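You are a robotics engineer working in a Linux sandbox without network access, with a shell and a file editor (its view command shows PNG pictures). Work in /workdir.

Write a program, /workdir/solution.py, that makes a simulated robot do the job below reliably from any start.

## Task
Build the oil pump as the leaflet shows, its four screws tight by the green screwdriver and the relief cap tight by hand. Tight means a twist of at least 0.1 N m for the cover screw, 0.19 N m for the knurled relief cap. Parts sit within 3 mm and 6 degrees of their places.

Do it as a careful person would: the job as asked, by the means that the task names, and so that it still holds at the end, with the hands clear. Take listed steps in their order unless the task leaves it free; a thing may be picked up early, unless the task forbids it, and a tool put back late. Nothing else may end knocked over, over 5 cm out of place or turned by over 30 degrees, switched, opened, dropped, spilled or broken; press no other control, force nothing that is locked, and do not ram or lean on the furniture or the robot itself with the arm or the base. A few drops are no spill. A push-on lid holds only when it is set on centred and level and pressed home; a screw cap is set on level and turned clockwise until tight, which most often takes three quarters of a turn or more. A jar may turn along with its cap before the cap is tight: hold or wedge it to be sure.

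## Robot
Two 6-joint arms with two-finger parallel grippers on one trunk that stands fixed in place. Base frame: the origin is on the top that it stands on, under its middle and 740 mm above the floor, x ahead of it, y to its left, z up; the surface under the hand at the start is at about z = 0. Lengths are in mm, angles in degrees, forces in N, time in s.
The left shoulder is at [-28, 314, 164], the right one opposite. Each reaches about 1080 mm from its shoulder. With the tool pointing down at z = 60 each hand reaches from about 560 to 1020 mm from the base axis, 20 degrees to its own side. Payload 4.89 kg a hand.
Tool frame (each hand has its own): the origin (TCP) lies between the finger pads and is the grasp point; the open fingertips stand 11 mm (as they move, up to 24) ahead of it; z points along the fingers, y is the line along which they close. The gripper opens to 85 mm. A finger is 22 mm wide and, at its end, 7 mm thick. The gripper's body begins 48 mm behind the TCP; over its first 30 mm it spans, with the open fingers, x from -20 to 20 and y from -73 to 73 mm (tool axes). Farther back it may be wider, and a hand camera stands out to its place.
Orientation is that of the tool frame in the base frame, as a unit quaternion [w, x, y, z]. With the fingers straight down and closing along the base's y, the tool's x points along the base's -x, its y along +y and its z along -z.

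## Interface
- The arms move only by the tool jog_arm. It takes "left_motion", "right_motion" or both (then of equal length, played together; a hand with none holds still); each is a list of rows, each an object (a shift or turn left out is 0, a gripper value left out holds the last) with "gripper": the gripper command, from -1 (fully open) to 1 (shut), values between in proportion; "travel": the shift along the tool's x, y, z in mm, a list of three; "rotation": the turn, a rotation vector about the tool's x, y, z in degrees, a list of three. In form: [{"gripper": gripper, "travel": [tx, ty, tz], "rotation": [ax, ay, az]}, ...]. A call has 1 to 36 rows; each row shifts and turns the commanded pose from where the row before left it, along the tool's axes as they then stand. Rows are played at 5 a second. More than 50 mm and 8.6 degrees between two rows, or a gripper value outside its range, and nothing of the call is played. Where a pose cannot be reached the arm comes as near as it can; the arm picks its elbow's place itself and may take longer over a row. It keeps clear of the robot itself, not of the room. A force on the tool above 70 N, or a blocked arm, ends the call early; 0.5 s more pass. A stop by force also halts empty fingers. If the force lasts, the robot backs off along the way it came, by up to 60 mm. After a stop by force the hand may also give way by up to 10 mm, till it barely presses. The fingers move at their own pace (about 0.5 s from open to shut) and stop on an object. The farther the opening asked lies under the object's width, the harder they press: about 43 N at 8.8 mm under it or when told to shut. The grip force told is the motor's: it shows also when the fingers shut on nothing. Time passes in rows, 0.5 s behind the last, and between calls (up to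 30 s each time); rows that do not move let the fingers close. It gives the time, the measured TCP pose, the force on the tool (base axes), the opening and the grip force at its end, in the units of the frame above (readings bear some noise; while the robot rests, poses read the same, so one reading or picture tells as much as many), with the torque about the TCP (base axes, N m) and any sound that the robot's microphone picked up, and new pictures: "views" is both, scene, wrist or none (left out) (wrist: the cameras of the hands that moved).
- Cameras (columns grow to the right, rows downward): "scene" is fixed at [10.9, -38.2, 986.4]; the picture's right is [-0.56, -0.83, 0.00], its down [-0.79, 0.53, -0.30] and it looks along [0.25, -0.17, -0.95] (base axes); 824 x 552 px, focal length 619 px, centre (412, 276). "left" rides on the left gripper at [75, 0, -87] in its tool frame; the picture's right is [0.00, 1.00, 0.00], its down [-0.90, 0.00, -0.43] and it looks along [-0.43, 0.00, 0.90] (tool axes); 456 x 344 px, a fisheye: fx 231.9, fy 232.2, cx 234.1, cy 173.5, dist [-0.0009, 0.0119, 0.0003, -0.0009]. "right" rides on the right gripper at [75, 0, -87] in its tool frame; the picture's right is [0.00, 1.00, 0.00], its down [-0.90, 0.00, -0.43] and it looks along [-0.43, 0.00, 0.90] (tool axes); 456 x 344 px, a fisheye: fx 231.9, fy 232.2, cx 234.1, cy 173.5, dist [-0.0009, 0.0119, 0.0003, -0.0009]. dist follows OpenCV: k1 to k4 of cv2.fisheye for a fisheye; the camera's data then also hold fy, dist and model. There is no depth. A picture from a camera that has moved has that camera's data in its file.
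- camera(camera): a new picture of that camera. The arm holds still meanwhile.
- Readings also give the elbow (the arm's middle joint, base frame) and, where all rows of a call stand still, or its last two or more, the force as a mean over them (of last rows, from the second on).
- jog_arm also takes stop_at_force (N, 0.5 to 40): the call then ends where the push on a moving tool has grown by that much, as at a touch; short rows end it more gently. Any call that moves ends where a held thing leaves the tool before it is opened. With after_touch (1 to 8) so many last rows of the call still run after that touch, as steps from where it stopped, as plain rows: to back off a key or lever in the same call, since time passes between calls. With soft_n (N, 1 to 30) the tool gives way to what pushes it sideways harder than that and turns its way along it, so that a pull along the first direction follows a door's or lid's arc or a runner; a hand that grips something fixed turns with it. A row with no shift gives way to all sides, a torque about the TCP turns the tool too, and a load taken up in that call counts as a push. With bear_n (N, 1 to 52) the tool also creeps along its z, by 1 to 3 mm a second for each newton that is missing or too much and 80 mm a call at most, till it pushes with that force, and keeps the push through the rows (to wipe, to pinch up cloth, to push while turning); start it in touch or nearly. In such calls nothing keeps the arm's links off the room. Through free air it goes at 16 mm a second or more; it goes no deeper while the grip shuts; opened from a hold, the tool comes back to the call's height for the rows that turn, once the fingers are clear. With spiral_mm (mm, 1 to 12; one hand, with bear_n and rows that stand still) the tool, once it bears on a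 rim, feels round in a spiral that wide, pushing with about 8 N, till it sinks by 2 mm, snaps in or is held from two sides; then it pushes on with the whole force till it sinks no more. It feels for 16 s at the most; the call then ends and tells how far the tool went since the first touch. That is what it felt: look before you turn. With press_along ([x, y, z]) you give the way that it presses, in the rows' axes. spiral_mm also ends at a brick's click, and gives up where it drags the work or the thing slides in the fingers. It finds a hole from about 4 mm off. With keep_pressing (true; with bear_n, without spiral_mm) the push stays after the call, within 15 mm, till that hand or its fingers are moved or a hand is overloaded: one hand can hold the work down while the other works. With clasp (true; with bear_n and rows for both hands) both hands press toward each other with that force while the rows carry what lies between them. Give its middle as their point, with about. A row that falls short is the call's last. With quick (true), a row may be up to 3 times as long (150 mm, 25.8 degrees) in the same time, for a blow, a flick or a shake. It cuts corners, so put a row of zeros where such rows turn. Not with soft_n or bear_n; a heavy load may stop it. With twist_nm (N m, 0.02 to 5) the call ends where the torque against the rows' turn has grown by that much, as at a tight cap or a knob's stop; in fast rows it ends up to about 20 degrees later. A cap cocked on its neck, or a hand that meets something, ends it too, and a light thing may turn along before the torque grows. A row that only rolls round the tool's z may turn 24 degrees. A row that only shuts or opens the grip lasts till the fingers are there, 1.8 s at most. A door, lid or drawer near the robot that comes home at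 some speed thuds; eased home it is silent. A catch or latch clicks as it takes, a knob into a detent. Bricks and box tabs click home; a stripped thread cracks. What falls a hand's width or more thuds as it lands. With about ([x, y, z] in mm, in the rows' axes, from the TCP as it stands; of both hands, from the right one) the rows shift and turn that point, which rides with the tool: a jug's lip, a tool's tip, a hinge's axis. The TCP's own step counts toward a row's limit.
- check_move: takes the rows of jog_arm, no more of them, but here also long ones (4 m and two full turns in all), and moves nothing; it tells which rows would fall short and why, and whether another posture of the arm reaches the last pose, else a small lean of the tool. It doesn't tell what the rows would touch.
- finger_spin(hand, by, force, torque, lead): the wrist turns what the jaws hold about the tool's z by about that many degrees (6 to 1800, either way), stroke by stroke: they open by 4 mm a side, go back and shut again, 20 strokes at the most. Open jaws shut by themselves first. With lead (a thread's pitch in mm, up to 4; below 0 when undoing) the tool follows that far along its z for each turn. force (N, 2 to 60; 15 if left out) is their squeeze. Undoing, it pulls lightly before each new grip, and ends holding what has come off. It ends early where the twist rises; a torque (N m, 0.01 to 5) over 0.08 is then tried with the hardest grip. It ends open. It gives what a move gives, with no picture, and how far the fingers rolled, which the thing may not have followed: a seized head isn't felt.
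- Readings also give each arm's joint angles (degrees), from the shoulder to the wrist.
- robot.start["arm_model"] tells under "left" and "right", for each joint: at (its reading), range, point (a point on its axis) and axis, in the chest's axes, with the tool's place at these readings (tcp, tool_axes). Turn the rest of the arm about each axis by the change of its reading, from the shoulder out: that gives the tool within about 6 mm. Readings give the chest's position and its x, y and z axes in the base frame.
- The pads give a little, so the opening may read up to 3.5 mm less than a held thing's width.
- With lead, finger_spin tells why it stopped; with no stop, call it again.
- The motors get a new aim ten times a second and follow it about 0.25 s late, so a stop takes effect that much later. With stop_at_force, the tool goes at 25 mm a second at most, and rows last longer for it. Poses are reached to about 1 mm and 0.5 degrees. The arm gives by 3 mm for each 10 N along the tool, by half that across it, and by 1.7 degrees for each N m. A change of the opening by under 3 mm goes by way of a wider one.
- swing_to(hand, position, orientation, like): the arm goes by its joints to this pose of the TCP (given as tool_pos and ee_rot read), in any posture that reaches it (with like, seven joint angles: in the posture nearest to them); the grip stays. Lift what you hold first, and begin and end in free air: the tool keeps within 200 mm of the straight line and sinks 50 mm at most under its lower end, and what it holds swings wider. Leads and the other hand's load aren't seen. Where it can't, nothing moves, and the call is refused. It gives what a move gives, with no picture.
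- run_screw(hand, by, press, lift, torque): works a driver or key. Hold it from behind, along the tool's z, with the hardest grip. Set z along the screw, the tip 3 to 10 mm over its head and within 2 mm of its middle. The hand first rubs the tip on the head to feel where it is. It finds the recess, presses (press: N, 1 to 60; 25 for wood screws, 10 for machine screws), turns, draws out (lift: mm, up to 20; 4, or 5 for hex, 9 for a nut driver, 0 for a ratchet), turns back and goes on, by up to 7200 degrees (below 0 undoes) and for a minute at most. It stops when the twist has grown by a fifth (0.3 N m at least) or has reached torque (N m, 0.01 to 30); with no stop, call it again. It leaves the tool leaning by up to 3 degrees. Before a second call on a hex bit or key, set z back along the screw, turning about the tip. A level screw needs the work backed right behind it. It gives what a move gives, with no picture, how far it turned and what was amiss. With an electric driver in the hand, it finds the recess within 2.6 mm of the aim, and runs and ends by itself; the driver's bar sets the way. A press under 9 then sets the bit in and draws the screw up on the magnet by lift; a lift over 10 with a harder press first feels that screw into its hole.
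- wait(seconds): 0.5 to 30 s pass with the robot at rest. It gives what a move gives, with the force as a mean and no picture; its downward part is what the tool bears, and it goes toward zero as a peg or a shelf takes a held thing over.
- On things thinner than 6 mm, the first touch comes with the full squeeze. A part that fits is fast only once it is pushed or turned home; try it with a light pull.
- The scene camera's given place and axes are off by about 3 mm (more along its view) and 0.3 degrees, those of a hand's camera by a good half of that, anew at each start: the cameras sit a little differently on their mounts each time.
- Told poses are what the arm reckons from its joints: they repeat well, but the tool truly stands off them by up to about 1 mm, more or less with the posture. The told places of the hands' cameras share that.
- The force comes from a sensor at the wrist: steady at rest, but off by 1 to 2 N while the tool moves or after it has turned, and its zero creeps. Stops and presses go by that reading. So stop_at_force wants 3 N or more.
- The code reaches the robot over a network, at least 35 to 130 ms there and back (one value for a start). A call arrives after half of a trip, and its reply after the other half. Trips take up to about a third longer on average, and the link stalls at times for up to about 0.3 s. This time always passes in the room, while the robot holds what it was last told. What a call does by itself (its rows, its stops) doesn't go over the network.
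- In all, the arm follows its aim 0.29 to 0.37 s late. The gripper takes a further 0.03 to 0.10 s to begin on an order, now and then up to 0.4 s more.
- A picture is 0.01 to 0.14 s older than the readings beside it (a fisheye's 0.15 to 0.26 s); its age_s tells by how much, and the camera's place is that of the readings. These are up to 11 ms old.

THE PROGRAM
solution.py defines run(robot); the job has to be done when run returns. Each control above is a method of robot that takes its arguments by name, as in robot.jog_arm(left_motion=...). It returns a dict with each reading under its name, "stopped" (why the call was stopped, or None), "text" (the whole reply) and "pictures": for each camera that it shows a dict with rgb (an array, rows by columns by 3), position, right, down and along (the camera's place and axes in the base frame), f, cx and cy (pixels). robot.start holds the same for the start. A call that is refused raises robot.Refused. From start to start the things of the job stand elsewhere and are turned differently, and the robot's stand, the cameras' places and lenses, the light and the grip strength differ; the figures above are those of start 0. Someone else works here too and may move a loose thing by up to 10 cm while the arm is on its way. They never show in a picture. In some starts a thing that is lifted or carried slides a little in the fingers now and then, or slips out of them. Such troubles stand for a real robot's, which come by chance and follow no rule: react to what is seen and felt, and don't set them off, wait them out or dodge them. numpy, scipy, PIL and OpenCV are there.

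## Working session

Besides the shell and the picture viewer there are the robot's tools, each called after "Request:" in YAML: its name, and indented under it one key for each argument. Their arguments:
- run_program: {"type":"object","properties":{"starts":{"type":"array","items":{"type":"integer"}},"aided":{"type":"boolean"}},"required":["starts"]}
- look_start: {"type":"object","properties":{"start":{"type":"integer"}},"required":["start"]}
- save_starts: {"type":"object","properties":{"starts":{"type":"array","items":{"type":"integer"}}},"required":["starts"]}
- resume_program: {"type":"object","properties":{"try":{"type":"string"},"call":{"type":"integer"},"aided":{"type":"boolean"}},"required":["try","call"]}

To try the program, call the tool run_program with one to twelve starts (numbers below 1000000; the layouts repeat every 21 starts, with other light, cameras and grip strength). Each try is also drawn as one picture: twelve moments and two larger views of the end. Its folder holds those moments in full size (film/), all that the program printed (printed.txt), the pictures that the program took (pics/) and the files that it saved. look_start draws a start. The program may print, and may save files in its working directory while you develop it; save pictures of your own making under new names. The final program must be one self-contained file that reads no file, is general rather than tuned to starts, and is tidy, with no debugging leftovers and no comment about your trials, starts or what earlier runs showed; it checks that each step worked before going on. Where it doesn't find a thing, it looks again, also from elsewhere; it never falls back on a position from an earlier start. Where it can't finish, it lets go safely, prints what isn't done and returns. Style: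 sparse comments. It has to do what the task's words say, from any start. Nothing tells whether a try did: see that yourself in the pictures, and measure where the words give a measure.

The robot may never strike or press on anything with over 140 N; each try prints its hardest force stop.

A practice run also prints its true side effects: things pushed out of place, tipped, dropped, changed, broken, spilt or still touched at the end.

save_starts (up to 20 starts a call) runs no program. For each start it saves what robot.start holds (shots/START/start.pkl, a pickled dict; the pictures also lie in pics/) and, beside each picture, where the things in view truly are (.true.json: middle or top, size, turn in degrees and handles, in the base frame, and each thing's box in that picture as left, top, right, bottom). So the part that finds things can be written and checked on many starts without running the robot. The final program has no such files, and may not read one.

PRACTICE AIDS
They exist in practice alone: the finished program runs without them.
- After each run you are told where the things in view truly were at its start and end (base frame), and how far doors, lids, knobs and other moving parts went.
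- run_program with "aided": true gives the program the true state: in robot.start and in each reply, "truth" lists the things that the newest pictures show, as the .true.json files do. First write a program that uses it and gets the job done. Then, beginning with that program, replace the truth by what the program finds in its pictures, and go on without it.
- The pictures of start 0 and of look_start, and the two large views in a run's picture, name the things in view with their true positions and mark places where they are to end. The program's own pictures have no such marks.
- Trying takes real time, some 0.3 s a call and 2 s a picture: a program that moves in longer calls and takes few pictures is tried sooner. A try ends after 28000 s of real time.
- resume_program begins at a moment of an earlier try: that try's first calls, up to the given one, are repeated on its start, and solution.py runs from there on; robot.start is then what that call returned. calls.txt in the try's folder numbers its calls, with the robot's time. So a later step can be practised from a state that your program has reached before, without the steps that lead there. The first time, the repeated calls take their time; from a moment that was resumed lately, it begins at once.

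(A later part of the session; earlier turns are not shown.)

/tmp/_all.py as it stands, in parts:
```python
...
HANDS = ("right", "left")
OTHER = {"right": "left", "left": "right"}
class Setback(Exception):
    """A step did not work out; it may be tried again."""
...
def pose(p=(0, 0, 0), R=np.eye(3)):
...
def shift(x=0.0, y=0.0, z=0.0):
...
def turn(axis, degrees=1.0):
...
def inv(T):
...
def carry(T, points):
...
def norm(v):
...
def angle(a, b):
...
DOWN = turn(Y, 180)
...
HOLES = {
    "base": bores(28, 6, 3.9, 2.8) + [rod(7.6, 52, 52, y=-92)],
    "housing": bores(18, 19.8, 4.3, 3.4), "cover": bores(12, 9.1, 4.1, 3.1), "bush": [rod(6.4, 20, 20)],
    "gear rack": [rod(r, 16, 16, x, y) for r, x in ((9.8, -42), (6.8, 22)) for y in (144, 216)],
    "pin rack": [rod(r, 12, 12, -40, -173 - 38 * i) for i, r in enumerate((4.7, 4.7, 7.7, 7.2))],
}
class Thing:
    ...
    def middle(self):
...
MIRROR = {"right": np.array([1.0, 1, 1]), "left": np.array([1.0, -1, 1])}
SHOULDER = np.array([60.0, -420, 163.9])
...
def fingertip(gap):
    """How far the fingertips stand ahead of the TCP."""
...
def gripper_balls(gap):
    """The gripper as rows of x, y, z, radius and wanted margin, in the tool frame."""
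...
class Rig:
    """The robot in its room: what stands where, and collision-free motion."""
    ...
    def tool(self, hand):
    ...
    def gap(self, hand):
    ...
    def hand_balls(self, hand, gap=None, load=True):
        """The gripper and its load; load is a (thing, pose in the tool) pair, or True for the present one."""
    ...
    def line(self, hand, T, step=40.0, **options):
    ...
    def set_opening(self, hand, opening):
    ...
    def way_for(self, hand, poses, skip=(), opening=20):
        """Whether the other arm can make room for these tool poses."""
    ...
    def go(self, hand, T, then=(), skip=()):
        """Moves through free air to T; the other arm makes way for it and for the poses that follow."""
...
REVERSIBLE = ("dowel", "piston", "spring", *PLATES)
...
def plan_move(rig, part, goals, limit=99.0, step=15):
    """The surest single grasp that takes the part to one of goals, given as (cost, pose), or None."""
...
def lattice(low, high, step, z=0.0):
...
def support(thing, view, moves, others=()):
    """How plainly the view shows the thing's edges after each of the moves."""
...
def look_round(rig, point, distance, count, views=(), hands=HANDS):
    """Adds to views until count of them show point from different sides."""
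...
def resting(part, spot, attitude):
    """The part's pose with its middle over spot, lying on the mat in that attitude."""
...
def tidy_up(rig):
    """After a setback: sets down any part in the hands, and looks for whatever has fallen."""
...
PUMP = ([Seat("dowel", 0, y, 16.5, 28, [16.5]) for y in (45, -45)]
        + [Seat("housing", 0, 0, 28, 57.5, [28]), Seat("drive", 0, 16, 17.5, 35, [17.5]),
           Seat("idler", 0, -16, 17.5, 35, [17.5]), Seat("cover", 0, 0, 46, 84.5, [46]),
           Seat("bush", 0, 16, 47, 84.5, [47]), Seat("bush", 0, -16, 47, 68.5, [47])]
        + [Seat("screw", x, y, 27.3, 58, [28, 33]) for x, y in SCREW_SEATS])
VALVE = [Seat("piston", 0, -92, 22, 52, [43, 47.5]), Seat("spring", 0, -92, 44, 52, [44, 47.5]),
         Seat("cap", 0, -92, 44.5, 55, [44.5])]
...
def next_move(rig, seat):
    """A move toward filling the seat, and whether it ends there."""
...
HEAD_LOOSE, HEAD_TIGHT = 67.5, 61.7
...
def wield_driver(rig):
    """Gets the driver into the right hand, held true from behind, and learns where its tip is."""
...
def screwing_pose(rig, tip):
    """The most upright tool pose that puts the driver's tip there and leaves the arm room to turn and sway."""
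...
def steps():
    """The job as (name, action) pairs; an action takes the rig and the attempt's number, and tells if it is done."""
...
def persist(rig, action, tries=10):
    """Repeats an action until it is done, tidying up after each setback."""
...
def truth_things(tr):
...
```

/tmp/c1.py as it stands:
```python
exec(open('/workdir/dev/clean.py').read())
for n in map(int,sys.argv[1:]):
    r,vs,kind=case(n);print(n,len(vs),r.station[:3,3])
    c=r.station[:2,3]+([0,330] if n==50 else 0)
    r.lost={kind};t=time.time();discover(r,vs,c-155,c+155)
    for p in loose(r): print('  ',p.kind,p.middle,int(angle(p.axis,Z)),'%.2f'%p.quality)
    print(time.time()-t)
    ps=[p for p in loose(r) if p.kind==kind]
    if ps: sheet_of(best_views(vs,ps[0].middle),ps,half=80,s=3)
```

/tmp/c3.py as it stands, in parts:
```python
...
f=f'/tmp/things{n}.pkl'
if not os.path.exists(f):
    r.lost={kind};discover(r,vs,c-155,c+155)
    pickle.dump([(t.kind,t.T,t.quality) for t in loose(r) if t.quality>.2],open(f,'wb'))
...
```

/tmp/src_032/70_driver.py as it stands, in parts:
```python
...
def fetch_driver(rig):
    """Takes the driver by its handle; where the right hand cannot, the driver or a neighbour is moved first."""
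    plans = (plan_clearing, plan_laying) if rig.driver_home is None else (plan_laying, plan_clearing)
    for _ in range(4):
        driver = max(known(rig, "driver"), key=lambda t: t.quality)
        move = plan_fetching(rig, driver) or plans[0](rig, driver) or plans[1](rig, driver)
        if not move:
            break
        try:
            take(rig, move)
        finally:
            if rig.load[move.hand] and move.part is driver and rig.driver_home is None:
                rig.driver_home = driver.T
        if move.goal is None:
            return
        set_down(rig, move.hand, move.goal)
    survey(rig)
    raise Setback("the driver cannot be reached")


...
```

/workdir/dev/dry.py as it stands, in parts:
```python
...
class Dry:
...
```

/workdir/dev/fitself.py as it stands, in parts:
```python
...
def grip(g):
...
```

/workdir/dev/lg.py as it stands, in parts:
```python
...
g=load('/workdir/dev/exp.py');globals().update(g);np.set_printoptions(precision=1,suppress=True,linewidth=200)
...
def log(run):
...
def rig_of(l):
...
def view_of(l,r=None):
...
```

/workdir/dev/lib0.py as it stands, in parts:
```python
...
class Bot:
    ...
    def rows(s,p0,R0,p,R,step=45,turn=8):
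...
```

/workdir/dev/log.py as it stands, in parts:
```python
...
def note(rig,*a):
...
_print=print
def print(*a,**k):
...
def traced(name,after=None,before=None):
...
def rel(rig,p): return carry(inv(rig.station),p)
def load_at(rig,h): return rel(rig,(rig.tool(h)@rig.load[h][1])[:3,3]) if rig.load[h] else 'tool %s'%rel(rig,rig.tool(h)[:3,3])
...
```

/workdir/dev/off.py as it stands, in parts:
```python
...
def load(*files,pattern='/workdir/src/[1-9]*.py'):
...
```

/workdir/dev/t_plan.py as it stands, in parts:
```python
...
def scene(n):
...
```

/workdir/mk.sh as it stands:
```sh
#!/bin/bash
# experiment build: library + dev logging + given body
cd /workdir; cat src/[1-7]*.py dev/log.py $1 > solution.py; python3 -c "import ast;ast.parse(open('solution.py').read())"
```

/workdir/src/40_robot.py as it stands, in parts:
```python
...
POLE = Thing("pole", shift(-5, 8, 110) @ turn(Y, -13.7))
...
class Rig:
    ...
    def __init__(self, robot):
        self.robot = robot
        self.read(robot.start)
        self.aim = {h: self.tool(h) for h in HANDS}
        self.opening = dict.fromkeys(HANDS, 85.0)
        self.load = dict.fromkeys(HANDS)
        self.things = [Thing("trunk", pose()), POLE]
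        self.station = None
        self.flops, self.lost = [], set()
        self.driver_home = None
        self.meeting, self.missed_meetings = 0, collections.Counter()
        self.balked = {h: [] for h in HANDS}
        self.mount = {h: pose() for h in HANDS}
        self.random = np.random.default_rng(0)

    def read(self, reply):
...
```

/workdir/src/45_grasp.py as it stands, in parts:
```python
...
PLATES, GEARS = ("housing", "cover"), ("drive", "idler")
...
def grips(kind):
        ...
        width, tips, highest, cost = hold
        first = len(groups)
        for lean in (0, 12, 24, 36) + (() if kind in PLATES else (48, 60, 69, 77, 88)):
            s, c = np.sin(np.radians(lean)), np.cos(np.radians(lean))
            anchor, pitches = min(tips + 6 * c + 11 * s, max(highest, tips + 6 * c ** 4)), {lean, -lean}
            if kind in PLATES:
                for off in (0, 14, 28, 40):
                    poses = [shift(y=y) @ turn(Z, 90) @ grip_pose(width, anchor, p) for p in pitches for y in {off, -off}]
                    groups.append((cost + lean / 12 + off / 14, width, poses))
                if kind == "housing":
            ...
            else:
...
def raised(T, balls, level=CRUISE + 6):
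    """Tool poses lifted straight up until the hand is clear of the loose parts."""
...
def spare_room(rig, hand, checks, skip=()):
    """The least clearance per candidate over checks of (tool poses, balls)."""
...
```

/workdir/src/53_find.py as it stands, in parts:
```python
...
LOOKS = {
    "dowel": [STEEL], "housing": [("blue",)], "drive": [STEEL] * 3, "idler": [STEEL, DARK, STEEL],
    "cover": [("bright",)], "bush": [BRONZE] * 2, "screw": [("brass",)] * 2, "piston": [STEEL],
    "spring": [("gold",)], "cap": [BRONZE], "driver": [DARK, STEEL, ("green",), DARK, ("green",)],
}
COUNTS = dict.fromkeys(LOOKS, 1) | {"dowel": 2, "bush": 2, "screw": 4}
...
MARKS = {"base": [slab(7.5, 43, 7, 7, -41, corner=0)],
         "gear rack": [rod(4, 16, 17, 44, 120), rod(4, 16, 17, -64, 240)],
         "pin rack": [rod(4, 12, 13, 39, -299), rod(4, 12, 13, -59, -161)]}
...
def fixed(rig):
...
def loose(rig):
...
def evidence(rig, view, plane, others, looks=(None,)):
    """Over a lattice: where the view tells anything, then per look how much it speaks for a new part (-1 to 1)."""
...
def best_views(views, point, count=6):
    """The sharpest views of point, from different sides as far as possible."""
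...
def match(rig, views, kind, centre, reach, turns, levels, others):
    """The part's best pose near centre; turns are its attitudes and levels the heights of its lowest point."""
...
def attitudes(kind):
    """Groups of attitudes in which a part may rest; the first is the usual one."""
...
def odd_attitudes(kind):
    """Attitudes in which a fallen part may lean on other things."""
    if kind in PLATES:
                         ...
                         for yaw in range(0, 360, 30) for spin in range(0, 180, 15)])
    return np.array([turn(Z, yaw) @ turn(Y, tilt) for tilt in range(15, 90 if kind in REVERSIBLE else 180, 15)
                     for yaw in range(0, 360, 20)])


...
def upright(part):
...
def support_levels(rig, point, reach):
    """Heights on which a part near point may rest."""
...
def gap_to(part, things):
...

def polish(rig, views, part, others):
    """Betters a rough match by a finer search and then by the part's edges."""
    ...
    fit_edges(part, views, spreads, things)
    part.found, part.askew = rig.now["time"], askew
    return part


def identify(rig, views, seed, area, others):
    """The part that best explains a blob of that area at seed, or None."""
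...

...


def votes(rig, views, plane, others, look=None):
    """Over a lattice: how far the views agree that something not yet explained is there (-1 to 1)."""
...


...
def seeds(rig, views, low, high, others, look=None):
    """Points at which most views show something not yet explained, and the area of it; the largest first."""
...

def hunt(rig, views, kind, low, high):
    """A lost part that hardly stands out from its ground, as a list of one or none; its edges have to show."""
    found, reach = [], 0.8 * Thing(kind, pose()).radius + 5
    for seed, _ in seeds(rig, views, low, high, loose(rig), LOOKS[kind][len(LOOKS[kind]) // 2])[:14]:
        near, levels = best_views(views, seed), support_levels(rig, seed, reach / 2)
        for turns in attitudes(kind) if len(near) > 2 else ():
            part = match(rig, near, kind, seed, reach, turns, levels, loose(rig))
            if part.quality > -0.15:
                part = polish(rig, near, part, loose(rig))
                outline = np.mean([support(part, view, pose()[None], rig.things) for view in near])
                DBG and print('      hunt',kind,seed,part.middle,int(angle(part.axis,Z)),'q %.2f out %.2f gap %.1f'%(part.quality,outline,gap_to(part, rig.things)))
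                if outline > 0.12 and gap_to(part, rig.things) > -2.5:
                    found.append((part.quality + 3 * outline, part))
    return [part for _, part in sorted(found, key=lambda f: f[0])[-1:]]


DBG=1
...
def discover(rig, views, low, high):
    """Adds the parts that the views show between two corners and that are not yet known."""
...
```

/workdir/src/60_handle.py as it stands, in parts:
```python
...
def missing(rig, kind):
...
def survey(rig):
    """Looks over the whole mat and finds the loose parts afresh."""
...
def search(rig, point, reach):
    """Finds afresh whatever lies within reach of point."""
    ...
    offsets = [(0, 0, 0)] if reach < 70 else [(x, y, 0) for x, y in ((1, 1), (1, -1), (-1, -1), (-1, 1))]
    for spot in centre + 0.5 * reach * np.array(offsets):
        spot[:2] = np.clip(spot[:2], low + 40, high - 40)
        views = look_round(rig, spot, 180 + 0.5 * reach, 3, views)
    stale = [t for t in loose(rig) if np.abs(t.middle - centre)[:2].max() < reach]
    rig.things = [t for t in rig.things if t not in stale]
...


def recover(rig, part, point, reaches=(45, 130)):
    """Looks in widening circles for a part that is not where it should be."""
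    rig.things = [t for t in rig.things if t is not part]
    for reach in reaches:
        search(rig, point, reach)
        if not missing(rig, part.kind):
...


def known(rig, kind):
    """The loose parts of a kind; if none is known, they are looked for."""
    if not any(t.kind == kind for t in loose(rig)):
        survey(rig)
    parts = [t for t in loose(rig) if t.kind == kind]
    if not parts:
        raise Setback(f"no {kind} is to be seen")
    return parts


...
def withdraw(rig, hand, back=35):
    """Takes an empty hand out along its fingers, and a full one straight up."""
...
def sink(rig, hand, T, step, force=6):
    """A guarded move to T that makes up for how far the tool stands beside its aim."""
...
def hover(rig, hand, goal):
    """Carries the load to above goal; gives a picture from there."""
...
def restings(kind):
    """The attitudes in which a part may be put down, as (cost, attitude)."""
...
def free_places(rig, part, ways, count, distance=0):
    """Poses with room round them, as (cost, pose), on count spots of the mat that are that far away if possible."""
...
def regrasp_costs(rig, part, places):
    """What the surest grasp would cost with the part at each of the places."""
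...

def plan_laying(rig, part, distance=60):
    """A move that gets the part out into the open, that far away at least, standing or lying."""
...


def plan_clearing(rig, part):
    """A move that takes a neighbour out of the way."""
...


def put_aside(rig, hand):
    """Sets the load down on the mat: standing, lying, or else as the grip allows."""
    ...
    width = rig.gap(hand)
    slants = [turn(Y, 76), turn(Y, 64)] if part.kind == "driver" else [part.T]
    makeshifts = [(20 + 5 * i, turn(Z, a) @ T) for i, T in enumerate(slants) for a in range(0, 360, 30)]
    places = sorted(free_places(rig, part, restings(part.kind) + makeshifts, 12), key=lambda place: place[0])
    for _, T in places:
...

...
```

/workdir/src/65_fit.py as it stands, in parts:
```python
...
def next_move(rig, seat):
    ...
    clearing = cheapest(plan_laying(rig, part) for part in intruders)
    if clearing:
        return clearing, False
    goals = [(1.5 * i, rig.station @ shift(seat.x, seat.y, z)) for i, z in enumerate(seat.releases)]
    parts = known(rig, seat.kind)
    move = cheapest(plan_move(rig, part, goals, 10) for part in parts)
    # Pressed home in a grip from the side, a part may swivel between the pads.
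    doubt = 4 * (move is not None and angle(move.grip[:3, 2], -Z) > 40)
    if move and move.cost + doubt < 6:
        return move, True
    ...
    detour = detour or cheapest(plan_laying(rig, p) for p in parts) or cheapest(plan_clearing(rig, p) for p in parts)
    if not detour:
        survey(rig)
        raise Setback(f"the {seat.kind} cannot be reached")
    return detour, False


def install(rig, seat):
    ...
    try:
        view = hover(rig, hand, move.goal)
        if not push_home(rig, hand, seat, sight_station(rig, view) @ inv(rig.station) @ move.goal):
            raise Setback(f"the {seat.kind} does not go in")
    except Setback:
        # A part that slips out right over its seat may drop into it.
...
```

```bash
cd /workdir; export OMP_NUM_THREADS=1; python3 - <<'E'
p='src/53_find.py';s=open(p).read()
a=s.index('def identify(');b=s.index('def votes(')
s=s[:a]+'''def matches(rig, views, kind, seed, others):
    """The best rough pose near seed for each way that the part may rest."""
    radius = Thing(kind, pose()).radius
    levels, reach = support_levels(rig, seed, radius / 2), 0.8 * radius + 5
    parts = [match(rig, views, kind, seed, reach, turns, levels, others) for turns in attitudes(kind)]
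    if kind in rig.lost and missing(rig, kind) and min(t.distance(seed) for t in rig.things) < 1.5 * radius:
        parts.append(match(rig, views, kind, seed, reach, odd_attitudes(kind), np.arange(0, 71, 5), others))
        parts[-1].askew = True
    return parts


def afloat(rig, part):
    return part.askew and gap_to(part, rig.things) > 3


def identify(rig, views, seed, area, others):
    """The part that best explains a blob of that area at seed, or None."""
    def worth(part):
        prior = (0.8 if part.askew else 1 if upright(part) else 0.93) * (1 if missing(rig, part.kind) else 0.85)
        return part.score * max(part.quality, 0) ** 0.3 * prior

    patch = lattice(seed[:2] - 6, seed[:2] + 6.1, 1.5, seed[2])
    found = []
    for kind, looks in LOOKS.items():
        if kind == "driver" or sum(t.kind == kind and t.built for t in rig.things) == COUNTS[kind]:
            continue
        hints = [np.maximum(evidence(rig, v, patch, others, looks)[1:].max(0), 0).mean() for v in views]
        if np.mean(hints) > 0.08 and area > 0.2 * Thing(kind, pose()).volume ** (2 / 3):
            found += [p for p in matches(rig, views, kind, seed, others) if p.distance(seed) < 12 and p.quality > 0.15]
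    found = sorted(found, key=worth, reverse=True)[:4]
    found = [polish(rig, views, part, others) for part in found if worth(part) > 0.75 * worth(found[0])]
    found = [p for p in found if p.quality > 0.22 and sunk(rig, p) < (4.5 if p.quality > 0.5 else 2.5) and not afloat(rig, p)]
    return max(found, key=lambda part: worth(part) * (1 - 0.03 * sunk(rig, part)), default=None)


'''+s[b:]
s=s.replace('''def polish(rig''','''def sunk(rig, part, lift=0.0):
    """How deep the part reaches into what is built or fixed, their bores aside."""
    skin, depth = carry(part.T, part.skin(4)) + lift * Z, 0.0
    for thing in (t for t in rig.things if t.built or t.kind in MARKS):
        beside = [norm(carry(inv(thing.T), skin)[:, :2] - hole[:2]) - hole[3] for hole in HOLES.get(thing.kind, ())]
        depth = max(depth, np.min([-thing.distance(skin), *beside], 0).max())
    return depth


def polish(rig''')
s=s.replace('''    part.found, part.askew = rig.now["time"], askew
''','''    part.T = shift(z=next((z for z in np.arange(0, 3.1, 0.5) if sunk(rig, part, z) < 0.4), 0)) @ part.T
    part.found, part.askew = rig.now["time"], askew
''')
a=s.index('def hunt(');b=s.index('DBG=1')
s=s[:a]+'''def hunt(rig, views, kind, low, high):
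    """A lost part that hardly stands out from its ground, as a list of one or none; its edges have to show."""
    found = []
    for seed, _ in seeds(rig, views, low, high, loose(rig), LOOKS[kind][len(LOOKS[kind]) // 2])[:14]:
        near = best_views(views, seed)
        for part in matches(rig, near, kind, seed, loose(rig)) if len(near) > 2 else ():
            if part.quality > -0.15 and gap_to(part, loose(rig) + [POLE]) > -4:
                part = polish(rig, near, part, loose(rig))
                outline = np.mean([support(part, view, pose()[None], rig.things) for view in near])
                DBG and print('      hunt',kind,seed,part.middle,int(angle(part.axis,Z)),part.askew,'q %.2f out %.2f sunk %.1f'%(part.quality,outline,sunk(rig,part)),afloat(rig,part))
                if outline > 0.13 and sunk(rig, part) < 2.5 and not afloat(rig, part):
                    found.append((part.quality + 3 * outline - 0.15 * part.askew, part))
    return [part for _, part in sorted(found, key=lambda f: f[0])[-1:]]


'''+s[b:]
s=s.replace('''    return np.array([turn(Z, yaw) @ turn(Y, tilt) for tilt in range(15, 90 if kind in REVERSIBLE else 180, 15)
                     for yaw in range(0, 360, 20)])''','''    return np.array([turn(Z, yaw) @ turn(Y, tilt) for tilt in range(0, 91 if kind in REVERSIBLE else 181, 15)
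                     for yaw in range(0, 360, 20 if tilt % 180 else 360)])''')
open(p,'w').write(s)

p='src/40_robot.py';s=open(p).read()
s=s.replace("self.flops, self.lost = [], set()","self.flops, self.lost = [], {}")
open(p,'w').write(s)

p='src/60_handle.py';s=open(p).read()
s=s.replace('''    for spot in centre + 0.5 * reach * np.array(offsets):
        spot[:2] = np.clip(spot[:2], low + 40, high - 40)
        views = look_round(rig, spot, 180 + 0.5 * reach, 3, views)
''','''    # A fallen driver may stand up on end.
    distance = 180 + 0.5 * reach + 100 * (reach > 70 and missing(rig, "driver"))
    for spot in centre + 0.5 * reach * np.array(offsets):
        spot[:2] = np.clip(spot[:2], low + 40, high - 40)
        views = look_round(rig, spot, distance, 3, views)
''')
s=s.replace('''    rig.things = [t for t in rig.things if t is not part]
    for reach in reaches:''','''    rig.things = [t for t in rig.things if t is not part]
    rig.lost[part.kind] = point
    for reach in reaches:''')
s=s.replace('''    if not any(t.kind == kind for t in loose(rig)):
        survey(rig)
    parts = [t for t in loose(rig) if t.kind == kind]
    if not parts:
        raise Setback(f"no {kind} is to be seen")
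    return parts
''','''    def parts():
        return [t for t in loose(rig) if t.kind == kind]

    if not parts() and kind in rig.lost:
        search(rig, rig.lost[kind] + rig.random.uniform(-30, 30, 3), 130)
    if not parts():
        rig.lost.setdefault(kind, rig.station[:3, 3])
        survey(rig)
    if not parts():
        raise Setback(f"no {kind} is to be seen")
    return parts()
''')
a=s.index('def plan_laying(');b=s.index('def plan_clearing(')
s=s[:a]+'''def makeshifts(part):
    """Attitudes in which a part may be let go if it cannot be put down at rest, as (cost, attitude)."""
    slants = [turn(Y, 76), turn(Y, 64)] if part.kind == "driver" else [part.T]
    return [(20 + 5 * i, turn(Z, a) @ T) for i, T in enumerate(slants) for a in range(0, 360, 30)]


def plan_laying(rig, part, distance=60):
    """A move that gets the part out into the open, that far away at least, standing or lying."""
    for ways, drop in ((restings(part.kind), 0), (restings(part.kind), 6), (makeshifts(part), 2)):
        goals = free_places(rig, part, ways, 8 if part.kind == "driver" else 3, distance)
        if goals:
            tolls, places = map(np.array, zip(*goals))
            tolls = tolls + drop + regrasp_costs(rig, part, places)
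            move = plan_move(rig, part, list(zip(tolls, shift(z=drop) @ places)), step=5)
            if move:
                return move
    return None


'''+s[b:]
s=s.replace('''    slants = [turn(Y, 76), turn(Y, 64)] if part.kind == "driver" else [part.T]
    makeshifts = [(20 + 5 * i, turn(Z, a) @ T) for i, T in enumerate(slants) for a in range(0, 360, 30)]
    places = sorted(free_places(rig, part, restings(part.kind) + makeshifts, 12)''','''    places = sorted(free_places(rig, part, restings(part.kind) + makeshifts(part), 12)''')
open(p,'w').write(s)
E
sed -i 's/r.lost={kind}/r.lost={kind:0}/' /tmp/c1.py /tmp/c3.py; cat >> /tmp/c3.py <<'E'
seat=next(s for s in PUMP+VALVE if s.kind==kind)
t=time.time();m,direct=next_move(r,seat);print(m.part.kind,m.hand,m.cost,m.width,m.opening,angle(m.grip[:3,2],-Z),direct,time.time()-t, (m.part.T@m.hold@m.grip)[:3,2:].T,m.grip[:3,3],m.goal[:3,2:].T)
E
python3 /tmp/c1.py 47 & python3 /tmp/c3.py 41 | tail -3; wait
```

```text
cover right 13.310732617655656 58 74 35.999999999999986 False 3.467197895050049 [[  -0.2   -0.    -1. ]
 [ 250.2 -568.5   58.2]] [ 0. 36. 20.] [[   0.     0.     1. ]
 [ 110.5 -717.1    6. ]]
47 10 [ 300.1 -487.    -0.1]
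      hunt dowel [ 175.1 -396.     9. ] [ 200.4 -398.7    6.1] 96 False q 0.08 out -0.03 sunk 0.0 False
      hunt dowel [ 175.1 -396.     9. ] [ 220.1 -422.2   44.8] 60 True q -0.14 out 0.00 sunk 0.0 True
      hunt dowel [ 203.1 -412.    32. ] [ 214.2 -419.3   42.8] 73 True q 0.30 out 0.02 sunk 0.0 False
      hunt dowel [ 421.1 -432.    20. ] [ 424.9 -422.7   83.5] 49 True q -1.52 out 0.06 sunk 0.0 True
      hunt dowel [ 395.1 -448.     9. ] [ 431.8 -417.6   75.5] 85 True q -1.00 out 0.02 sunk 0.0 True
      hunt dowel [ 297.1 -440.    43. ] [ 251.7 -434.   103. ] 34 True q -0.86 out -0.01 sunk 0.0 True
      hunt dowel [ 259.1 -422.    20. ] [ 234.9 -396.8   91.5] 45 True q -0.87 out -0.02 sunk 0.0 True
      hunt dowel [ 265.1 -526.     9. ] [ 290.5 -517.4   31.6] 89 False q 0.02 out 0.24 sunk 0.2 False
      hunt dowel [ 265.1 -526.     9. ] [ 258.  -518.6  104.8] 7 True q -0.51 out 0.01 sunk 0.0 True
      hunt dowel [ 247.1 -374.     9. ] [ 204.7 -359.6  104.6] 19 True q -1.32 out -0.01 sunk 0.0 True
      hunt dowel [ 281.1 -508.    32. ] [ 290.7 -517.8   31.6] 89 False q 0.03 out 0.24 sunk 0.1 False
   driver [ 449.2 -718.5   11.5] 84 0.54
   cover [ 407.7 -443.3    6. ] 0 0.80
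   cap [ 439.2 -562.1   19. ] 0 0.81
   housing [ 423.1 -316.5    9. ] 0 0.85
   idler [ 208.2 -402.2   18.6] 89 0.64
   screw [ 373.5 -634.2   20. ] 0 0.57
   dowel [ 290.7 -517.8   31.6] 89 0.03
37.766684770584106
```

```bash
cd /workdir; grep -h "hover" runs/02[5-9]_*/trace.txt runs/03[01]_*/trace.txt | awk '{print $5, int($7*2)/2}' | sort | uniq -c | awk '{printf "%s %s:%s  ", $2,$3,$1} END {print ""}'; grep -h -B1 "hover" runs/029_*/trace.txt runs/031_*/trace.txt | grep -A1 "  gap" | grep -v '^--' | paste - - | awk '{for(i=1;i<=NF;i++) if($i=="gap") {g[++n]=$(i+1)}; d=g[2]-g[1]; if (d>0.4||d<-0.4) print; n=0}' | cut -c1-200; grep -h "TAKE cover\|TAKE housing" runs/029_*/trace.txt runs/031_*/trace.txt | cut -c1-150
```

```text
bush 23.5:7  bush 24:15  bush 24.5:2  bush 25:10  bush 25.5:28  bush 26:7  cap 30.5:1  cap 31:8  cap 31.5:12  cover 57.5:3  cover 58:45  dowel 7.5:18  dowel 8:60  drive 11.5:26  drive 12:16  drive 38:3  driver 19.5:1  driver 21:1  driver 24.5:19  driver 29:4  driver 30:2  driver 31:6  driver 31.5:48  driver 32:62  driver 32.5:43  driver 33:49  driver 33.5:6  driver 34:1  housing 11:2  housing 57.5:4  housing 58:63  idler 11.5:20  idler 12:19  idler 38:4  idler 38.5:1  piston 13.5:9  piston 14:17  screw 10:11  screw 10.5:121  screw 5:1  spring 12:6  spring 12.5:7  spring 13:9  
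[739 p67 c390]   gap 25.2 off [0.4 0.  0.4]	[746 p68 c395]   hover bush gap 24.1 true-belief [-0.1 -0.1 -0.4] tilt 0
[621 p54 c338]   gap 25.5 off [0.8 0.  0.5]	[627 p55 c343]   hover bush gap 24.8 true-belief [-0.2  0.   0.2] tilt 0
[543 p47 c255]   gap 12.1 off [-0.6  0.  -0.1]	[562 p48 c262]   hover idler gap 11.7 true-belief [-0.  -2.5 -5.3] tilt 4
[728 p56 c351]   gap 26.1 off [0.5 0.  0.3]	[735 p57 c357]   hover bush gap 25.7 true-belief [-0.2 -0.6 -0.2] tilt 0
[376 p45 c204] TAKE housing [-170.9  234.4    9.7] tilt 0 right cost 2.2 w58/74 pitch 0 to [ 0.  0. 28.] 0
[522 p51 c289] TAKE cover [155.7  64.6   6.7] tilt 0 right cost 1.5 w58/74 pitch 0 to [-0.  0. 46.] 0
[567 p55 c312] TAKE cover [105.4   5.1   6.7] tilt 0 right cost 1.3 w58/74 pitch 0 to [-0.  0. 46.] 0
[339 p40 c172] TAKE housing [ 69.7 -87.    9.7] tilt 0 right cost 4.5 w58/67 pitch 0 to [-0.  0. 28.] 0
[333 p40 c176] TAKE housing [138.1 245.5   9.4] tilt 0 right cost 1.3 w58/74 pitch 0 to [ 0.  0. 28.] 0
[464 p46 c257] TAKE cover [103.2 102.3   6.4] tilt 0 right cost 1.3 w58/74 pitch 0 to [ 0.  0. 46.] 0
[331 p43 c178] TAKE housing [109.3 252.6   9.3] tilt 0 left cost 1.6 w58/74 pitch 0 to [ 0.  0. 28.] 0
[672 p64 c353] TAKE cover [ 95.5 -15.6   6.3] tilt 0 left cost 1.6 w58/74 pitch 0 to [ 0.  0. 46.] 0
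[353 p43 c187] TAKE housing [-106.8  -44.7    9.1] tilt 0 right cost 3.1 w58/74 pitch 11 to [-0. -0. 28.] 0
[392 p47 c211] TAKE housing [-154.4   31.8    9.1] tilt 0 right cost 6.2 w58/74 pitch 35 to [-0. -0. 28.] 0
[462 p56 c248] TAKE housing [-157.3   19.     9.1] tilt 0 right cost 12.4 w58/67 pitch 24 to [-190.   -80.     0.1] 0
[528 p61 c277] TAKE housing [-190.1  -80.7    9.1] tilt 0 right cost 2.1 w58/74 pitch 11 to [-0. -0. 28.] 0
[784 p72 c402] TAKE cover [182.   47.7   6.1] tilt 0 right cost 2.6 w58/67 pitch 0 to [-0.  0. 46.] 0
[323 p38 c167] TAKE housing [155.3 202.6   9.6] tilt 0 right cost 1.3 w58/74 pitch 0 to [ 0. -0. 28.] 0
[467 p44 c249] TAKE cover [79.7 54.3  6.6] tilt 0 right cost 3.3 w58/74 pitch 0 to [ 0.  0. 46.] 0
[460 p46 c213] TAKE housing [137.4 114.7   9.5] tilt 0 left cost 2.6 w58/74 pitch 12 to [ 0.  0. 28.] 0
[632 p52 c297] TAKE cover [173.1 -34.4   6.5] tilt 0 right cost 4.7 w58/74 pitch 12 to [ 0.  0. 46.] 0
[331 p44 c185] TAKE housing [136.8 272.8   9.7] tilt 0 right cost 2.3 w58/74 pitch 11 to [ 0. -0. 28.] 0
[543 p55 c300] TAKE cover [123.2  92.1   6.7] tilt 0 right cost 1.9 w58/74 pitch 0 to [ 0.  0. 46.] 0
[362 p43 c183] TAKE housing [145.9 276.3   9.4] tilt 0 left cost 1.7 w58/74 pitch 0 to [-0. -0. 28.] 0
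[559 p49 c269] TAKE cover [136.8  61.2   6.4] tilt 0 left cost 1.6 w58/74 pitch 0 to [ 0.  0. 46.] 0
[337 p42 c178] TAKE housing [104.8  89.1   9.6] tilt 0 right cost 1.3 w58/74 pitch 0 to [-0. -0. 28.] 0
[568 p53 c290] TAKE cover [-124.4   59.7    6.6] tilt 0 left cost 1.6 w58/74 pitch 0 to [-0. -0. 46.] 0
[374 p43 c185] TAKE housing [121.5 169.8   8.6] tilt 0 right cost 2.3 w58/74 pitch 11 to [ 0. -0. 28.] 0
[599 p54 c302] TAKE cover [106.7  43.3   5.5] tilt 0 right cost 1.9 w58/74 pitch 0 to [ 0.  0. 46.] 0
[336 p39 c174] TAKE housing [153.4 273.8   9.6] tilt 0 right cost 1.3 w58/74 pitch 0 to [ 0.  0. 28.] 0
[555 p52 c291] TAKE cover [123.5 151.6   6.6] tilt 0 right cost 1.5 w58/74 pitch 0 to [ 0.  0. 46.] 0
[335 p40 c180] TAKE housing [ 87.  192.3   9.3] tilt 0 right cost 9.3 w12/28 pitch 0 to [ 0. -0. 28.] 0
[485 p46 c262] TAKE cover [143.6  54.1   6.3] tilt 0 right cost 1.4 w58/74 pitch 0 to [ 0.  0. 46.] 0
[341 p41 c176] TAKE housing [131.6 205.7   9.7] tilt 0 right cost 3.3 w58/74 pitch 11 to [-0.  0. 28.] 0
[489 p47 c254] TAKE cover [144.6  61.6   6.7] tilt 0 right cost 2.0 w58/74 pitch 0 to [-0.  0. 46.] 0
[335 p41 c178] TAKE housing [132.5 209.4   9.3] tilt 0 right cost 1.3 w58/74 pitch 0 to [-0. -0. 28.] 0
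[485 p47 c262] TAKE cover [154.2  35.1   6.3] tilt 0 right cost 1.4 w58/74 pitch 0 to [ 0.  0. 46.] 0
[518 p51 c283] TAKE cover [156.1  82.2   6.3] tilt 0 right cost 1.3 w58/74 pitch 0 to [ 0.  0. 46.] 0
[330 p42 c176] TAKE housing [160.6 133.7   9.4] tilt 0 right cost 2.2 w58/74 pitch 12 to [-0. -0. 28.] 0
[458 p48 c256] TAKE cover [148.8 -37.9   6.3] tilt 0 right cost 2.1 w58/74 pitch 0 to [-0. -0. 46.] 0
[339 p41 c178] TAKE housing [-139.8    0.4    9.9] tilt 0 left cost 1.3 w58/74 pitch 0 to [ 0.  0. 28.] 0
[474 p47 c255] TAKE cover [124.8  81.9   6.9] tilt 0 right cost 1.3 w58/74 pitch 0 to [ 0.  0. 46.] 0
[342 p41 c181] TAKE housing [126.5 113.1   9.9] tilt 0 right cost 1.2 w58/74 pitch 0 to [ 0.  0. 28.] 0
[383 p45 c204] TAKE housing [139.7  47.2   9.9] tilt 0 right cost 2.1 w58/74 pitch 0 to [ 0.  0. 28.] 0
[532 p51 c288] TAKE cover [-131.8  -74.6    6.9] tilt 0 left cost 1.7 w58/74 pitch 0 to [ 0.  0. 46.] 0
[320 p41 c173] TAKE housing [109.4 182.3   9.6] tilt 0 right cost 1.2 w58/74 pitch 0 to [ 0.  0. 28.] 0
[584 p54 c324] TAKE cover [113.3  43.5   6.6] tilt 0 right cost 1.3 w58/74 pitch 0 to [ 0.  0. 46.] 0
[319 p39 c169] TAKE housing [ 70.3 -83.4  15.8] tilt 0 right cost 2.0 w58/74 pitch 0 to [ 0.  0. 28.] 0
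[364 p43 c193] TAKE housing [ 70.6 -87.    9.8] tilt 0 left cost 4.6 w58/74 pitch 0 to [ 0.  0. 28.] 0
[515 p49 c277] TAKE cover [109.7  66.3   6.8] tilt 0 right cost 1.4 w58/74 pitch 0 to [ 0.  0. 46.] 0
[338 p39 c176] TAKE housing [140.7 303.5   9.5] tilt 0 right cost 1.3 w58/74 pitch 0 to [ 0. -0. 28.] 0
[646 p59 c342] TAKE cover [135.8 120.1   6.5] tilt 0 right cost 1.5 w58/74 pitch 0 to [ 0.  0. 46.] 0
[324 p42 c178] TAKE housing [-106.3  -44.8    9.2] tilt 0 right cost 3.1 w58/74 pitch 11 to [ 0.  0. 28.] 0
[586 p58 c317] TAKE cover [181.7  47.7   6.2] tilt 0 right cost 2.7 w58/67 pitch 0 to [ 0.  0. 46.] 0
[381 p42 c183] TAKE housing [145.6 276.5   9.8] tilt 0 left cost 1.6 w58/74 pitch 0 to [ 0.  0. 28.] 0
[608 p48 c286] TAKE cover [136.3  61.2   6.8] tilt 0 left cost 1.5 w58/74 pitch 0 to [ 0.  0. 46.] 0
[654 p53 c314] TAKE cover [139.3  62.1   6.8] tilt 0 left cost 3.8 w58/74 pitch 0 to [ 0.  0. 46.] 0
[332 p39 c178] TAKE housing [104.6  89.3   9.7] tilt 0 right cost 1.3 w58/74 pitch 0 to [-0. -0. 28.] 0
[617 p55 c324] TAKE cover [-124.2   59.5    6.7] tilt 0 left cost 1.7 w58/74 pitch 0 to [-0. -0. 46.] 0
```

```bash
cd /workdir; export OMP_NUM_THREADS=1; python3 - <<'E'
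p='src/53_find.py';s=open(p).read()
import re
s=s.replace("DBG=1\n","")
s=re.sub(r"                DBG and print.*\n","",s)
open(p,'w').write(s)
p='src/45_grasp.py';s=open(p).read()
s=s.replace("groups.append((cost + lean / 12 + off / 14, width, poses))","groups.append((cost + lean / 12 + off / 20 + (off / 28) ** 2, width, poses))")
open(p,'w').write(s)
p='src/65_fit.py';s=open(p).read()
s=s.replace('''        view = hover(rig, hand, move.goal)
''','''        view = hover(rig, hand, move.goal)
        if part.kind in PLATES and rig.gap(hand) > move.width + 1.3:
            raise Setback(f"the {part.kind} sits askew in the fingers")
''')
s=s.replace('''    doubt = 4 * (move is not None and angle(move.grip[:3, 2], -Z) > 40)
''','''    doubt = 4 * (angle(move.grip[:3, 2], -Z) > 40) + 6 * move.part.askew if move else 0
''')
s=s.replace('''    if not detour:
        survey(rig)
        raise Setback(f"the {seat.kind} cannot be reached")
''','''    if not detour:
        if not any(drag_out(rig, part) for part in parts):
            survey(rig)
        raise Setback(f"the {seat.kind} cannot be reached")
''')
s=s.replace('''    if clearing:
        return clearing, False
''','''    if clearing:
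        return clearing, False
    if any(drag_out(rig, part) for part in intruders if not part.snagged):
        raise Setback("something lies on the pump")
''') if 0 else s
open(p,'w').write(s)
p='src/70_driver.py';s=open(p).read()
s=s.replace('''        if not move:
            break
''','''        if not move:
            if drag_out(rig, driver):
                continue
            break
''')
open(p,'w').write(s)
p='src/60_handle.py';s=open(p).read()
s=s.replace('''def put_aside(rig, hand):''','''def drag_out(rig, part):
    """Draws a part that no hand can grasp toward open ground, under the shut fingertips; tells if that was possible."""
    def room(points):
        feet = [norm((points - SHOULDER * m)[..., :2]) / 2 - 80 for m in MIRROR.values()]
        return np.min([t.distance(points) for t in rig.things if t is not part] + feet, 0).min(-1)

    skin, balls = carry(part.T, part.skin(4)), gripper_balls(0)
    ways = np.array([carry(turn(Z, a), 40 * X) for a in range(0, 360, 20)])
    gains = room(skin + ways[:, None]) + 3 * room(skin + 0.25 * ways[:, None]) + rig.random.uniform(0, 8, len(ways))
    size = (part.high - part.low) * (part.high - part.low == (part.high - part.low).max())
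    plumbs = part.middle + np.outer((0, 0.3, -0.3), part.T[:3, :3] @ size)[:, None] + np.arange(110, -30, -0.5)[:, None] * Z
    tops = [plumb[np.argmax(part.distance(plumb) < 0)] for plumb in plumbs]
    tips = np.array([turn(Z, yaw) @ turn(Y, lean) @ DOWN @ shift(x=11 * np.sign(lean), z=-fingertip(0))
                     for lean in (0, 20, -20, 40, -40) for yaw in range(0, 360, 30)])
    for way, top, hand in itertools.product(ways[np.argsort(-gains)[:5]], tops, HANDS):
        tools = pose(top) @ tips
        spare = spare_room(rig, hand, [(pose(p) @ tools, balls) for p in (0 * Z, way / 2, way, 60 * Z)], [part])
        T = tools[np.argmax(np.where(spare > 1, np.minimum(spare, 6) - 20 * tools[:, 2, 2], -99))]
        if spare.max() > 1 and rig.way_for(hand, [T], [part]):
            rig.go(hand, raised(shift(z=25) @ T, rig.hand_balls(hand)), [T], [part])
            rig.set_opening(hand, 0)
            if sink(rig, hand, shift(z=10) @ T, 4) or sink(rig, hand, shift(z=-3) @ T, 1.5, 4):
                rig.line(hand, pose(way - 1.5 * Z) @ rig.tool(hand), 4, stop_at_force=20)
            rig.line(hand, shift(z=15) @ rig.tool(hand), 5)
            withdraw(rig, hand)
            recover(rig, part, part.middle + way / 2, (62, 130))
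            return True
    return False


def put_aside(rig, hand):''')
open(p,'w').write(s)
E
cat > /tmp/t9.py <<'E'
"""replay all searches/surveys after the first survey"""
import sys;sys.path.insert(0,'/workdir/dev')
from lg import *
def groups_of(L):
    groups=[]
    for i,l in enumerate(L):
        t='survey' if 'survey' in l['tag'] else 'search' if 'search' in l['tag'] else None
        if t:
            if groups and groups[-1][1][-1]==i-1 and groups[-1][0]==t and len(L[i-1]['things'])==len(l['things']): groups[-1][1].append(i)
            else: groups.append((t,[i]))
    return groups
if __name__=='__main__':
  for run in sys.argv[1:]:
    L=log(run)
    for t,sel in groups_of(L)[1:7]:
        ls=[L[i] for i in sel[:45]];r=rig_of(ls[-1])
        if any(r.load.values()): continue
        vs=[view_of(l) for l in ls]
        r.lost={k:0 for k in COUNTS if missing(r,k)}
        c=r.station[:2,3];r.things=fixed(r)+[t for t in loose(r) if np.abs(t.middle[:2]-c).max()>130];old=list(r.things)
        t0=time.time();om=g['missing'];g['missing']=lambda rig,k:om(rig,k) and (k!='driver') 
        discover(r,vs,c-130,c+130);g['missing']=om
        tr=[t for l in ls for t in truth_things(l['truth'] or [])]
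        print(run,t,sel[0],len(sel),'built',sum(t.built for t in r.things),list(r.lost),'%.0fs'%(time.time()-t0),flush=True)
        for t in loose(r):
            if t in old: continue
            d=min([norm(t.middle-u.middle) for u in tr if u.kind==t.kind],default=999)
            if d>4 or t.askew: print('   WRONG' if d>4 else '   askew',t.kind,carry(inv(r.station),t.middle),int(angle(t.axis,Z)),'%.2f'%t.quality,int(d),t.askew)
E
(timeout 550 python3 /tmp/t9.py 029_start10 029_start14 029_start9 029_start15 031_start22 > /tmp/a.txt 2>&1 &  timeout 550 python3 /tmp/t9.py 031_start29 031_start39 031_start34 031_start35 031_start24 031_start25 > /tmp/b.txt 2>&1; wait); cat /tmp/a.txt /tmp/b.txt
```

```text
029_start10 search 45 6 built 4 ['idler'] 4s
029_start10 survey 51 207 built 4 ['idler'] 15s
029_start14 search 44 3 built 2 ['housing'] 8s
029_start14 search 48 8 built 2 ['housing'] 15s
029_start14 search 58 3 built 2 ['housing'] 1s
029_start14 search 65 3 built 3 ['drive'] 7s
029_start14 search 96 6 built 12 ['driver'] 1s
029_start14 survey 102 28 built 12 ['driver'] 7s
029_start9 search 42 6 built 3 ['drive'] 28s
029_start9 search 67 5 built 12 ['driver'] 2s
029_start9 search 162 3 built 12 ['driver'] 1s
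029_start15 search 53 3 built 9 ['screw'] 1s
029_start15 search 104 3 built 12 ['driver'] 1s
031_start22 search 53 3 built 8 ['screw'] 3s
031_start22 search 59 3 built 9 ['screw'] 2s
031_start22 search 110 3 built 12 ['driver'] 1s
031_start29 search 49 3 built 4 ['idler'] 2s
031_start29 search 64 4 built 9 ['screw'] 2s
031_start29 search 74 3 built 11 ['screw'] 5s
031_start29 search 79 3 built 11 ['screw'] 1s
031_start29 search 91 5 built 12 ['driver'] 1s
031_start29 search 115 5 built 12 ['driver'] 1s
031_start39 search 49 4 built 5 ['cover'] 10s
031_start39 search 58 5 built 7 ['bush'] 1s
031_start34 search 42 3 built 3 ['drive'] 5s
031_start34 search 47 3 built 3 ['drive'] 5s
031_start34 search 52 3 built 3 ['drive'] 4s
031_start34 search 139 3 built 12 ['driver'] 1s
031_start35 search 46 3 built 3 ['drive'] 11s
031_start35 search 51 3 built 3 ['drive'] 9s
031_start35 search 61 3 built 6 ['bush'] 4s
031_start35 search 112 3 built 12 ['driver'] 1s
031_start24 search 48 3 built 5 ['cover'] 9s
031_start24 search 125 3 built 12 ['driver'] 1s
031_start25 search 116 3 built 12 ['driver'] 1s
031_start25 search 122 3 built 13 ['spring'] 1s
```

```bash
cd /workdir; export OMP_NUM_THREADS=1; cat > exps/drop.py <<'E'


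# dev only: lets each part fall once at a random moment of its carrying, to exercise the recoveries
FUSE=[None];DROPS=collections.Counter();RNG=[None];SEED=1
def _armed(r,rig,h,p,g,w):
    n=3 if p.kind=='driver' else sum(t.kind==p.kind and t.built for t in rig.things)+1
    if p.kind=='screw': n=min(n,3)
    if DROPS[p.kind]<n and FUSE[0] is None or p.kind!='driver':
        FUSE[0]=(int(RNG[0].integers(3,260)) if p.kind=='driver' else int(RNG[0].integers(2,36))) if DROPS[p.kind]<n else None
traced('grasp',_armed)
def fusing(robot):
    orig=robot.jog_arm
    def jog(**k):
        h='left' if 'left_motion' in k else 'right';rows=k[h+'_motion'];rig=RIG[0]
        if rig.load[h] and not rig.load[OTHER[h]] and FUSE[0] is not None and 'bear_n' not in k and rows[0]['gripper']>.99 and rig.gap(h)>3:
            if len(rows)>FUSE[0]:
                n,FUSE[0]=FUSE[0],None;kind=rig.load[h][0].kind;DROPS[kind]+=1
                if n:
                    r=orig(**{**k,h+'_motion':rows[:n]})
                    if r['stopped']: return r
                orig(**{h+'_motion':[dict(gripper=1-min(rig.gap(h)+(30 if kind=='driver' else 14),85)/42.5)]*5})
                r=dict(orig(**{h+'_motion':[dict(gripper=1)]*3}));r['stopped']='test drop';rig.read(r)
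                note(rig,'DROP',kind,load_at(rig,h),'gap',rig.gap(h))
                return r
            FUSE[0]-=len(rows)
        return orig(**k)
    robot.jog_arm=jog
def mock_screw(rig):
    wield_driver(rig)
    T=screwing_pose(rig,carry(rig.station,[20,43,HEAD_LOOSE]));hover(rig,'right',T@rig.load['right'][1])
    return True
traced('drag_out',lambda r,rig,p:note(rig,'DRAGGED',p.kind,r),lambda rig,p:note(rig,'DRAG',p.kind,rel(rig,p.middle),'tilt %d'%angle(p.axis,Z)))
def _run(robot):
    rig=Rig(robot);fusing(robot);RNG[0]=np.random.default_rng([SEED,int(abs(robot.start['pictures']['scene']['rgb'].astype(int).sum()))])
    todo=[s for s in steps() if not s[0].startswith('tighten')];i=[n for n,_ in todo].index('put the screwdriver back')
    todo.insert(i,('mock screw',lambda rig,_:mock_screw(rig)));skip=False
    for name,act in todo:
        if skip and name.split()[0]=='fit' and name.split()[2] not in('piston','spring','cap'): continue
        try: ok=persist(rig,act,7)
        except KeyboardInterrupt: ok=False
        if not ok:
            _print('FAILED',name);note(rig,'FAILED',name);skip=skip or 'housing' in name or 'cover' in name
            try: persist(rig,lambda rig,_:tidy_up(rig) or True,2)
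            except KeyboardInterrupt: pass
        if rig.now['time']>4300: _print('time out');break
    FUSE[0]=None;persist(rig,stand_down,2);_print('drops',dict(DROPS))
def print(*a,**k):
    if RIG and not k:
        note(RIG[0],'!!',*a)
        if 'test drop' not in str(a): _print('[%d]'%RIG[0].now['time'],str(a[-1])[:60])
    else: _print(*a,**k)
E
cat > /tmp/t10.py <<'E'
import sys;sys.path.insert(0,'/workdir/dev')
from dry import *
import dry as D
G=D.G
for n,kind,at,R in ((0,'dowel',(-35,0,7),turn(X,90)),(20,'cover',(-90,0,0),turn(Y,90)),(14,'driver',(-70,0,0),turn(X,86.5))):
    r0=scene(n);rob=Dry(r0.robot.start);r=Rig(rob);r.station=r0.station;r.things=r0.things
    part=next(t for t in r.things if t.kind==kind);part.T=shift(z=at[2])@resting(part,r.station@shift(*at[:2]),R)
    orec=G['recover'];G['recover']=lambda *a:None;ol=G['Rig'].line
    def ln(s,h,T,*a,**k):
        x=ol(s,h,T,*a,**k);print('   line',h,carry(inv(r.station),(T@shift(z=G['fingertip'](0)))[:3,3]),int(angle(T[:3,2],-Z)),k)
        return dict(x,stopped='t') if k.get('stop_at_force')==4 else x
    G['Rig'].line=ln
    t=time.time();print(kind,carry(inv(r.station),part.middle),G['drag_out'](r,part),time.time()-t);G['Rig'].line=ol
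E
python3 /tmp/t10.py & python3 dev/dry.py 20; wait; ./mk.sh exps/drop.py
```

```text
   line right [-45.3  -0.   28.2] 19 {'stop_at_force': 6}
   line right [-45.3  -0.   15.2] 19 {'stop_at_force': 4}
   line right [-85.3   0.   13.7] 19 {'stop_at_force': 20}
   line right [-85.3   0.   28.7] 19 {}
   line right [-73.4   0.   61.6] 19 {}
   line right [-73.4   0.   81.4] 19 {}
dowel [-35.    0.   10.9] True 0.22897601127624512
Traceback (most recent call last):
  File "/workdir/dev/dry.py", line 65, in <module>
    for n in map(int,sys.argv[1:]): dry(n)
                                    ~~~^^^
  File "/workdir/dev/dry.py", line 27, in dry
    r0=scene(n);rob=Dry(r0.robot.start);r=Rig(rob);r.station=r0.station;r.things=r0.things
  File "/workdir/dev/t_plan.py", line 6, in scene
    f=Fake(n);r=Rig(f);r.station=shift(*A[n])
  File "/workdir/dev/off.py", line 10, in __init__
    s.start=pickle.load(open(f'/workdir/shots/{n}/start.pkl','rb'))
                        ~~~~^^^^^^^^^^^^^^^^^^^^^^^^^^^^^^^^^^^^^^
FileNotFoundError: [Errno 2] No such file or directory: '/workdir/shots/20/start.pkl'
Traceback (most recent call last):
  File "/tmp/t10.py", line 6, in <module>
    r0=scene(n);rob=Dry(r0.robot.start);r=Rig(rob);r.station=r0.station;r.things=r0.things
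  File "/workdir/dev/t_plan.py", line 6, in scene
    f=Fake(n);r=Rig(f);r.station=shift(*A[n])
  File "/workdir/dev/off.py", line 10, in __init__
    s.start=pickle.load(open(f'/workdir/shots/{n}/start.pkl','rb'))
                        ~~~~^^^^^^^^^^^^^^^^^^^^^^^^^^^^^^^^^^^^^^
FileNotFoundError: [Errno 2] No such file or directory: '/workdir/shots/20/start.pkl'
```

```bash
cd /workdir; export OMP_NUM_THREADS=1; sed -i "s/(20,'cover'/(16,'cover'/" /tmp/t10.py; python3 /tmp/t10.py | tail -16 & python3 dev/dry.py 14; wait; ./mk.sh exps/drop.py; rm -rf /tmp/src_033; cp -r src /tmp/src_033
```

```text
   line right [-73.4   0.   81.4] 19 {}
dowel [-35.    0.   10.9] True 0.21290326118469238
   line right [-98.4   0.   74.6] 39 {'stop_at_force': 6}
   line right [-98.4  -0.   61.6] 39 {'stop_at_force': 4}
   line right [-58.4   0.   60.1] 39 {'stop_at_force': 20}
   line right [-58.4   0.   75.1] 39 {}
   line right [-35.9   0.  101.9] 39 {}
   line right [-35.9   0.  111.9] 39 {}
cover [-90.   0.  29.] True 0.20741701126098633
   line right [-79.    5.2  40.4] 19 {'stop_at_force': 6}
   line right [-79.    5.2  27.4] 19 {'stop_at_force': 4}
   line right [-48.3 -20.5  25.9] 20 {'stop_at_force': 20}
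   line right [-48.3 -20.5  40.9] 20 {}
   line right [-37.9 -26.5  73.8] 19 {}
   line right [-37.9 -26.5  83.8] 19 {}
driver [-70.    0.   14.1] True 0.3493630886077881
14 cpu 38 sim 807 calls 487 ['housing(0) r c3.0 w58 p11->0', 'drive(107) l c20.4 w37 p119->89', 'drive(90) r c5.5 w12 p36->0', 'screw(0) r c3.2 w11 p11->0', 'lean 1.5']
```

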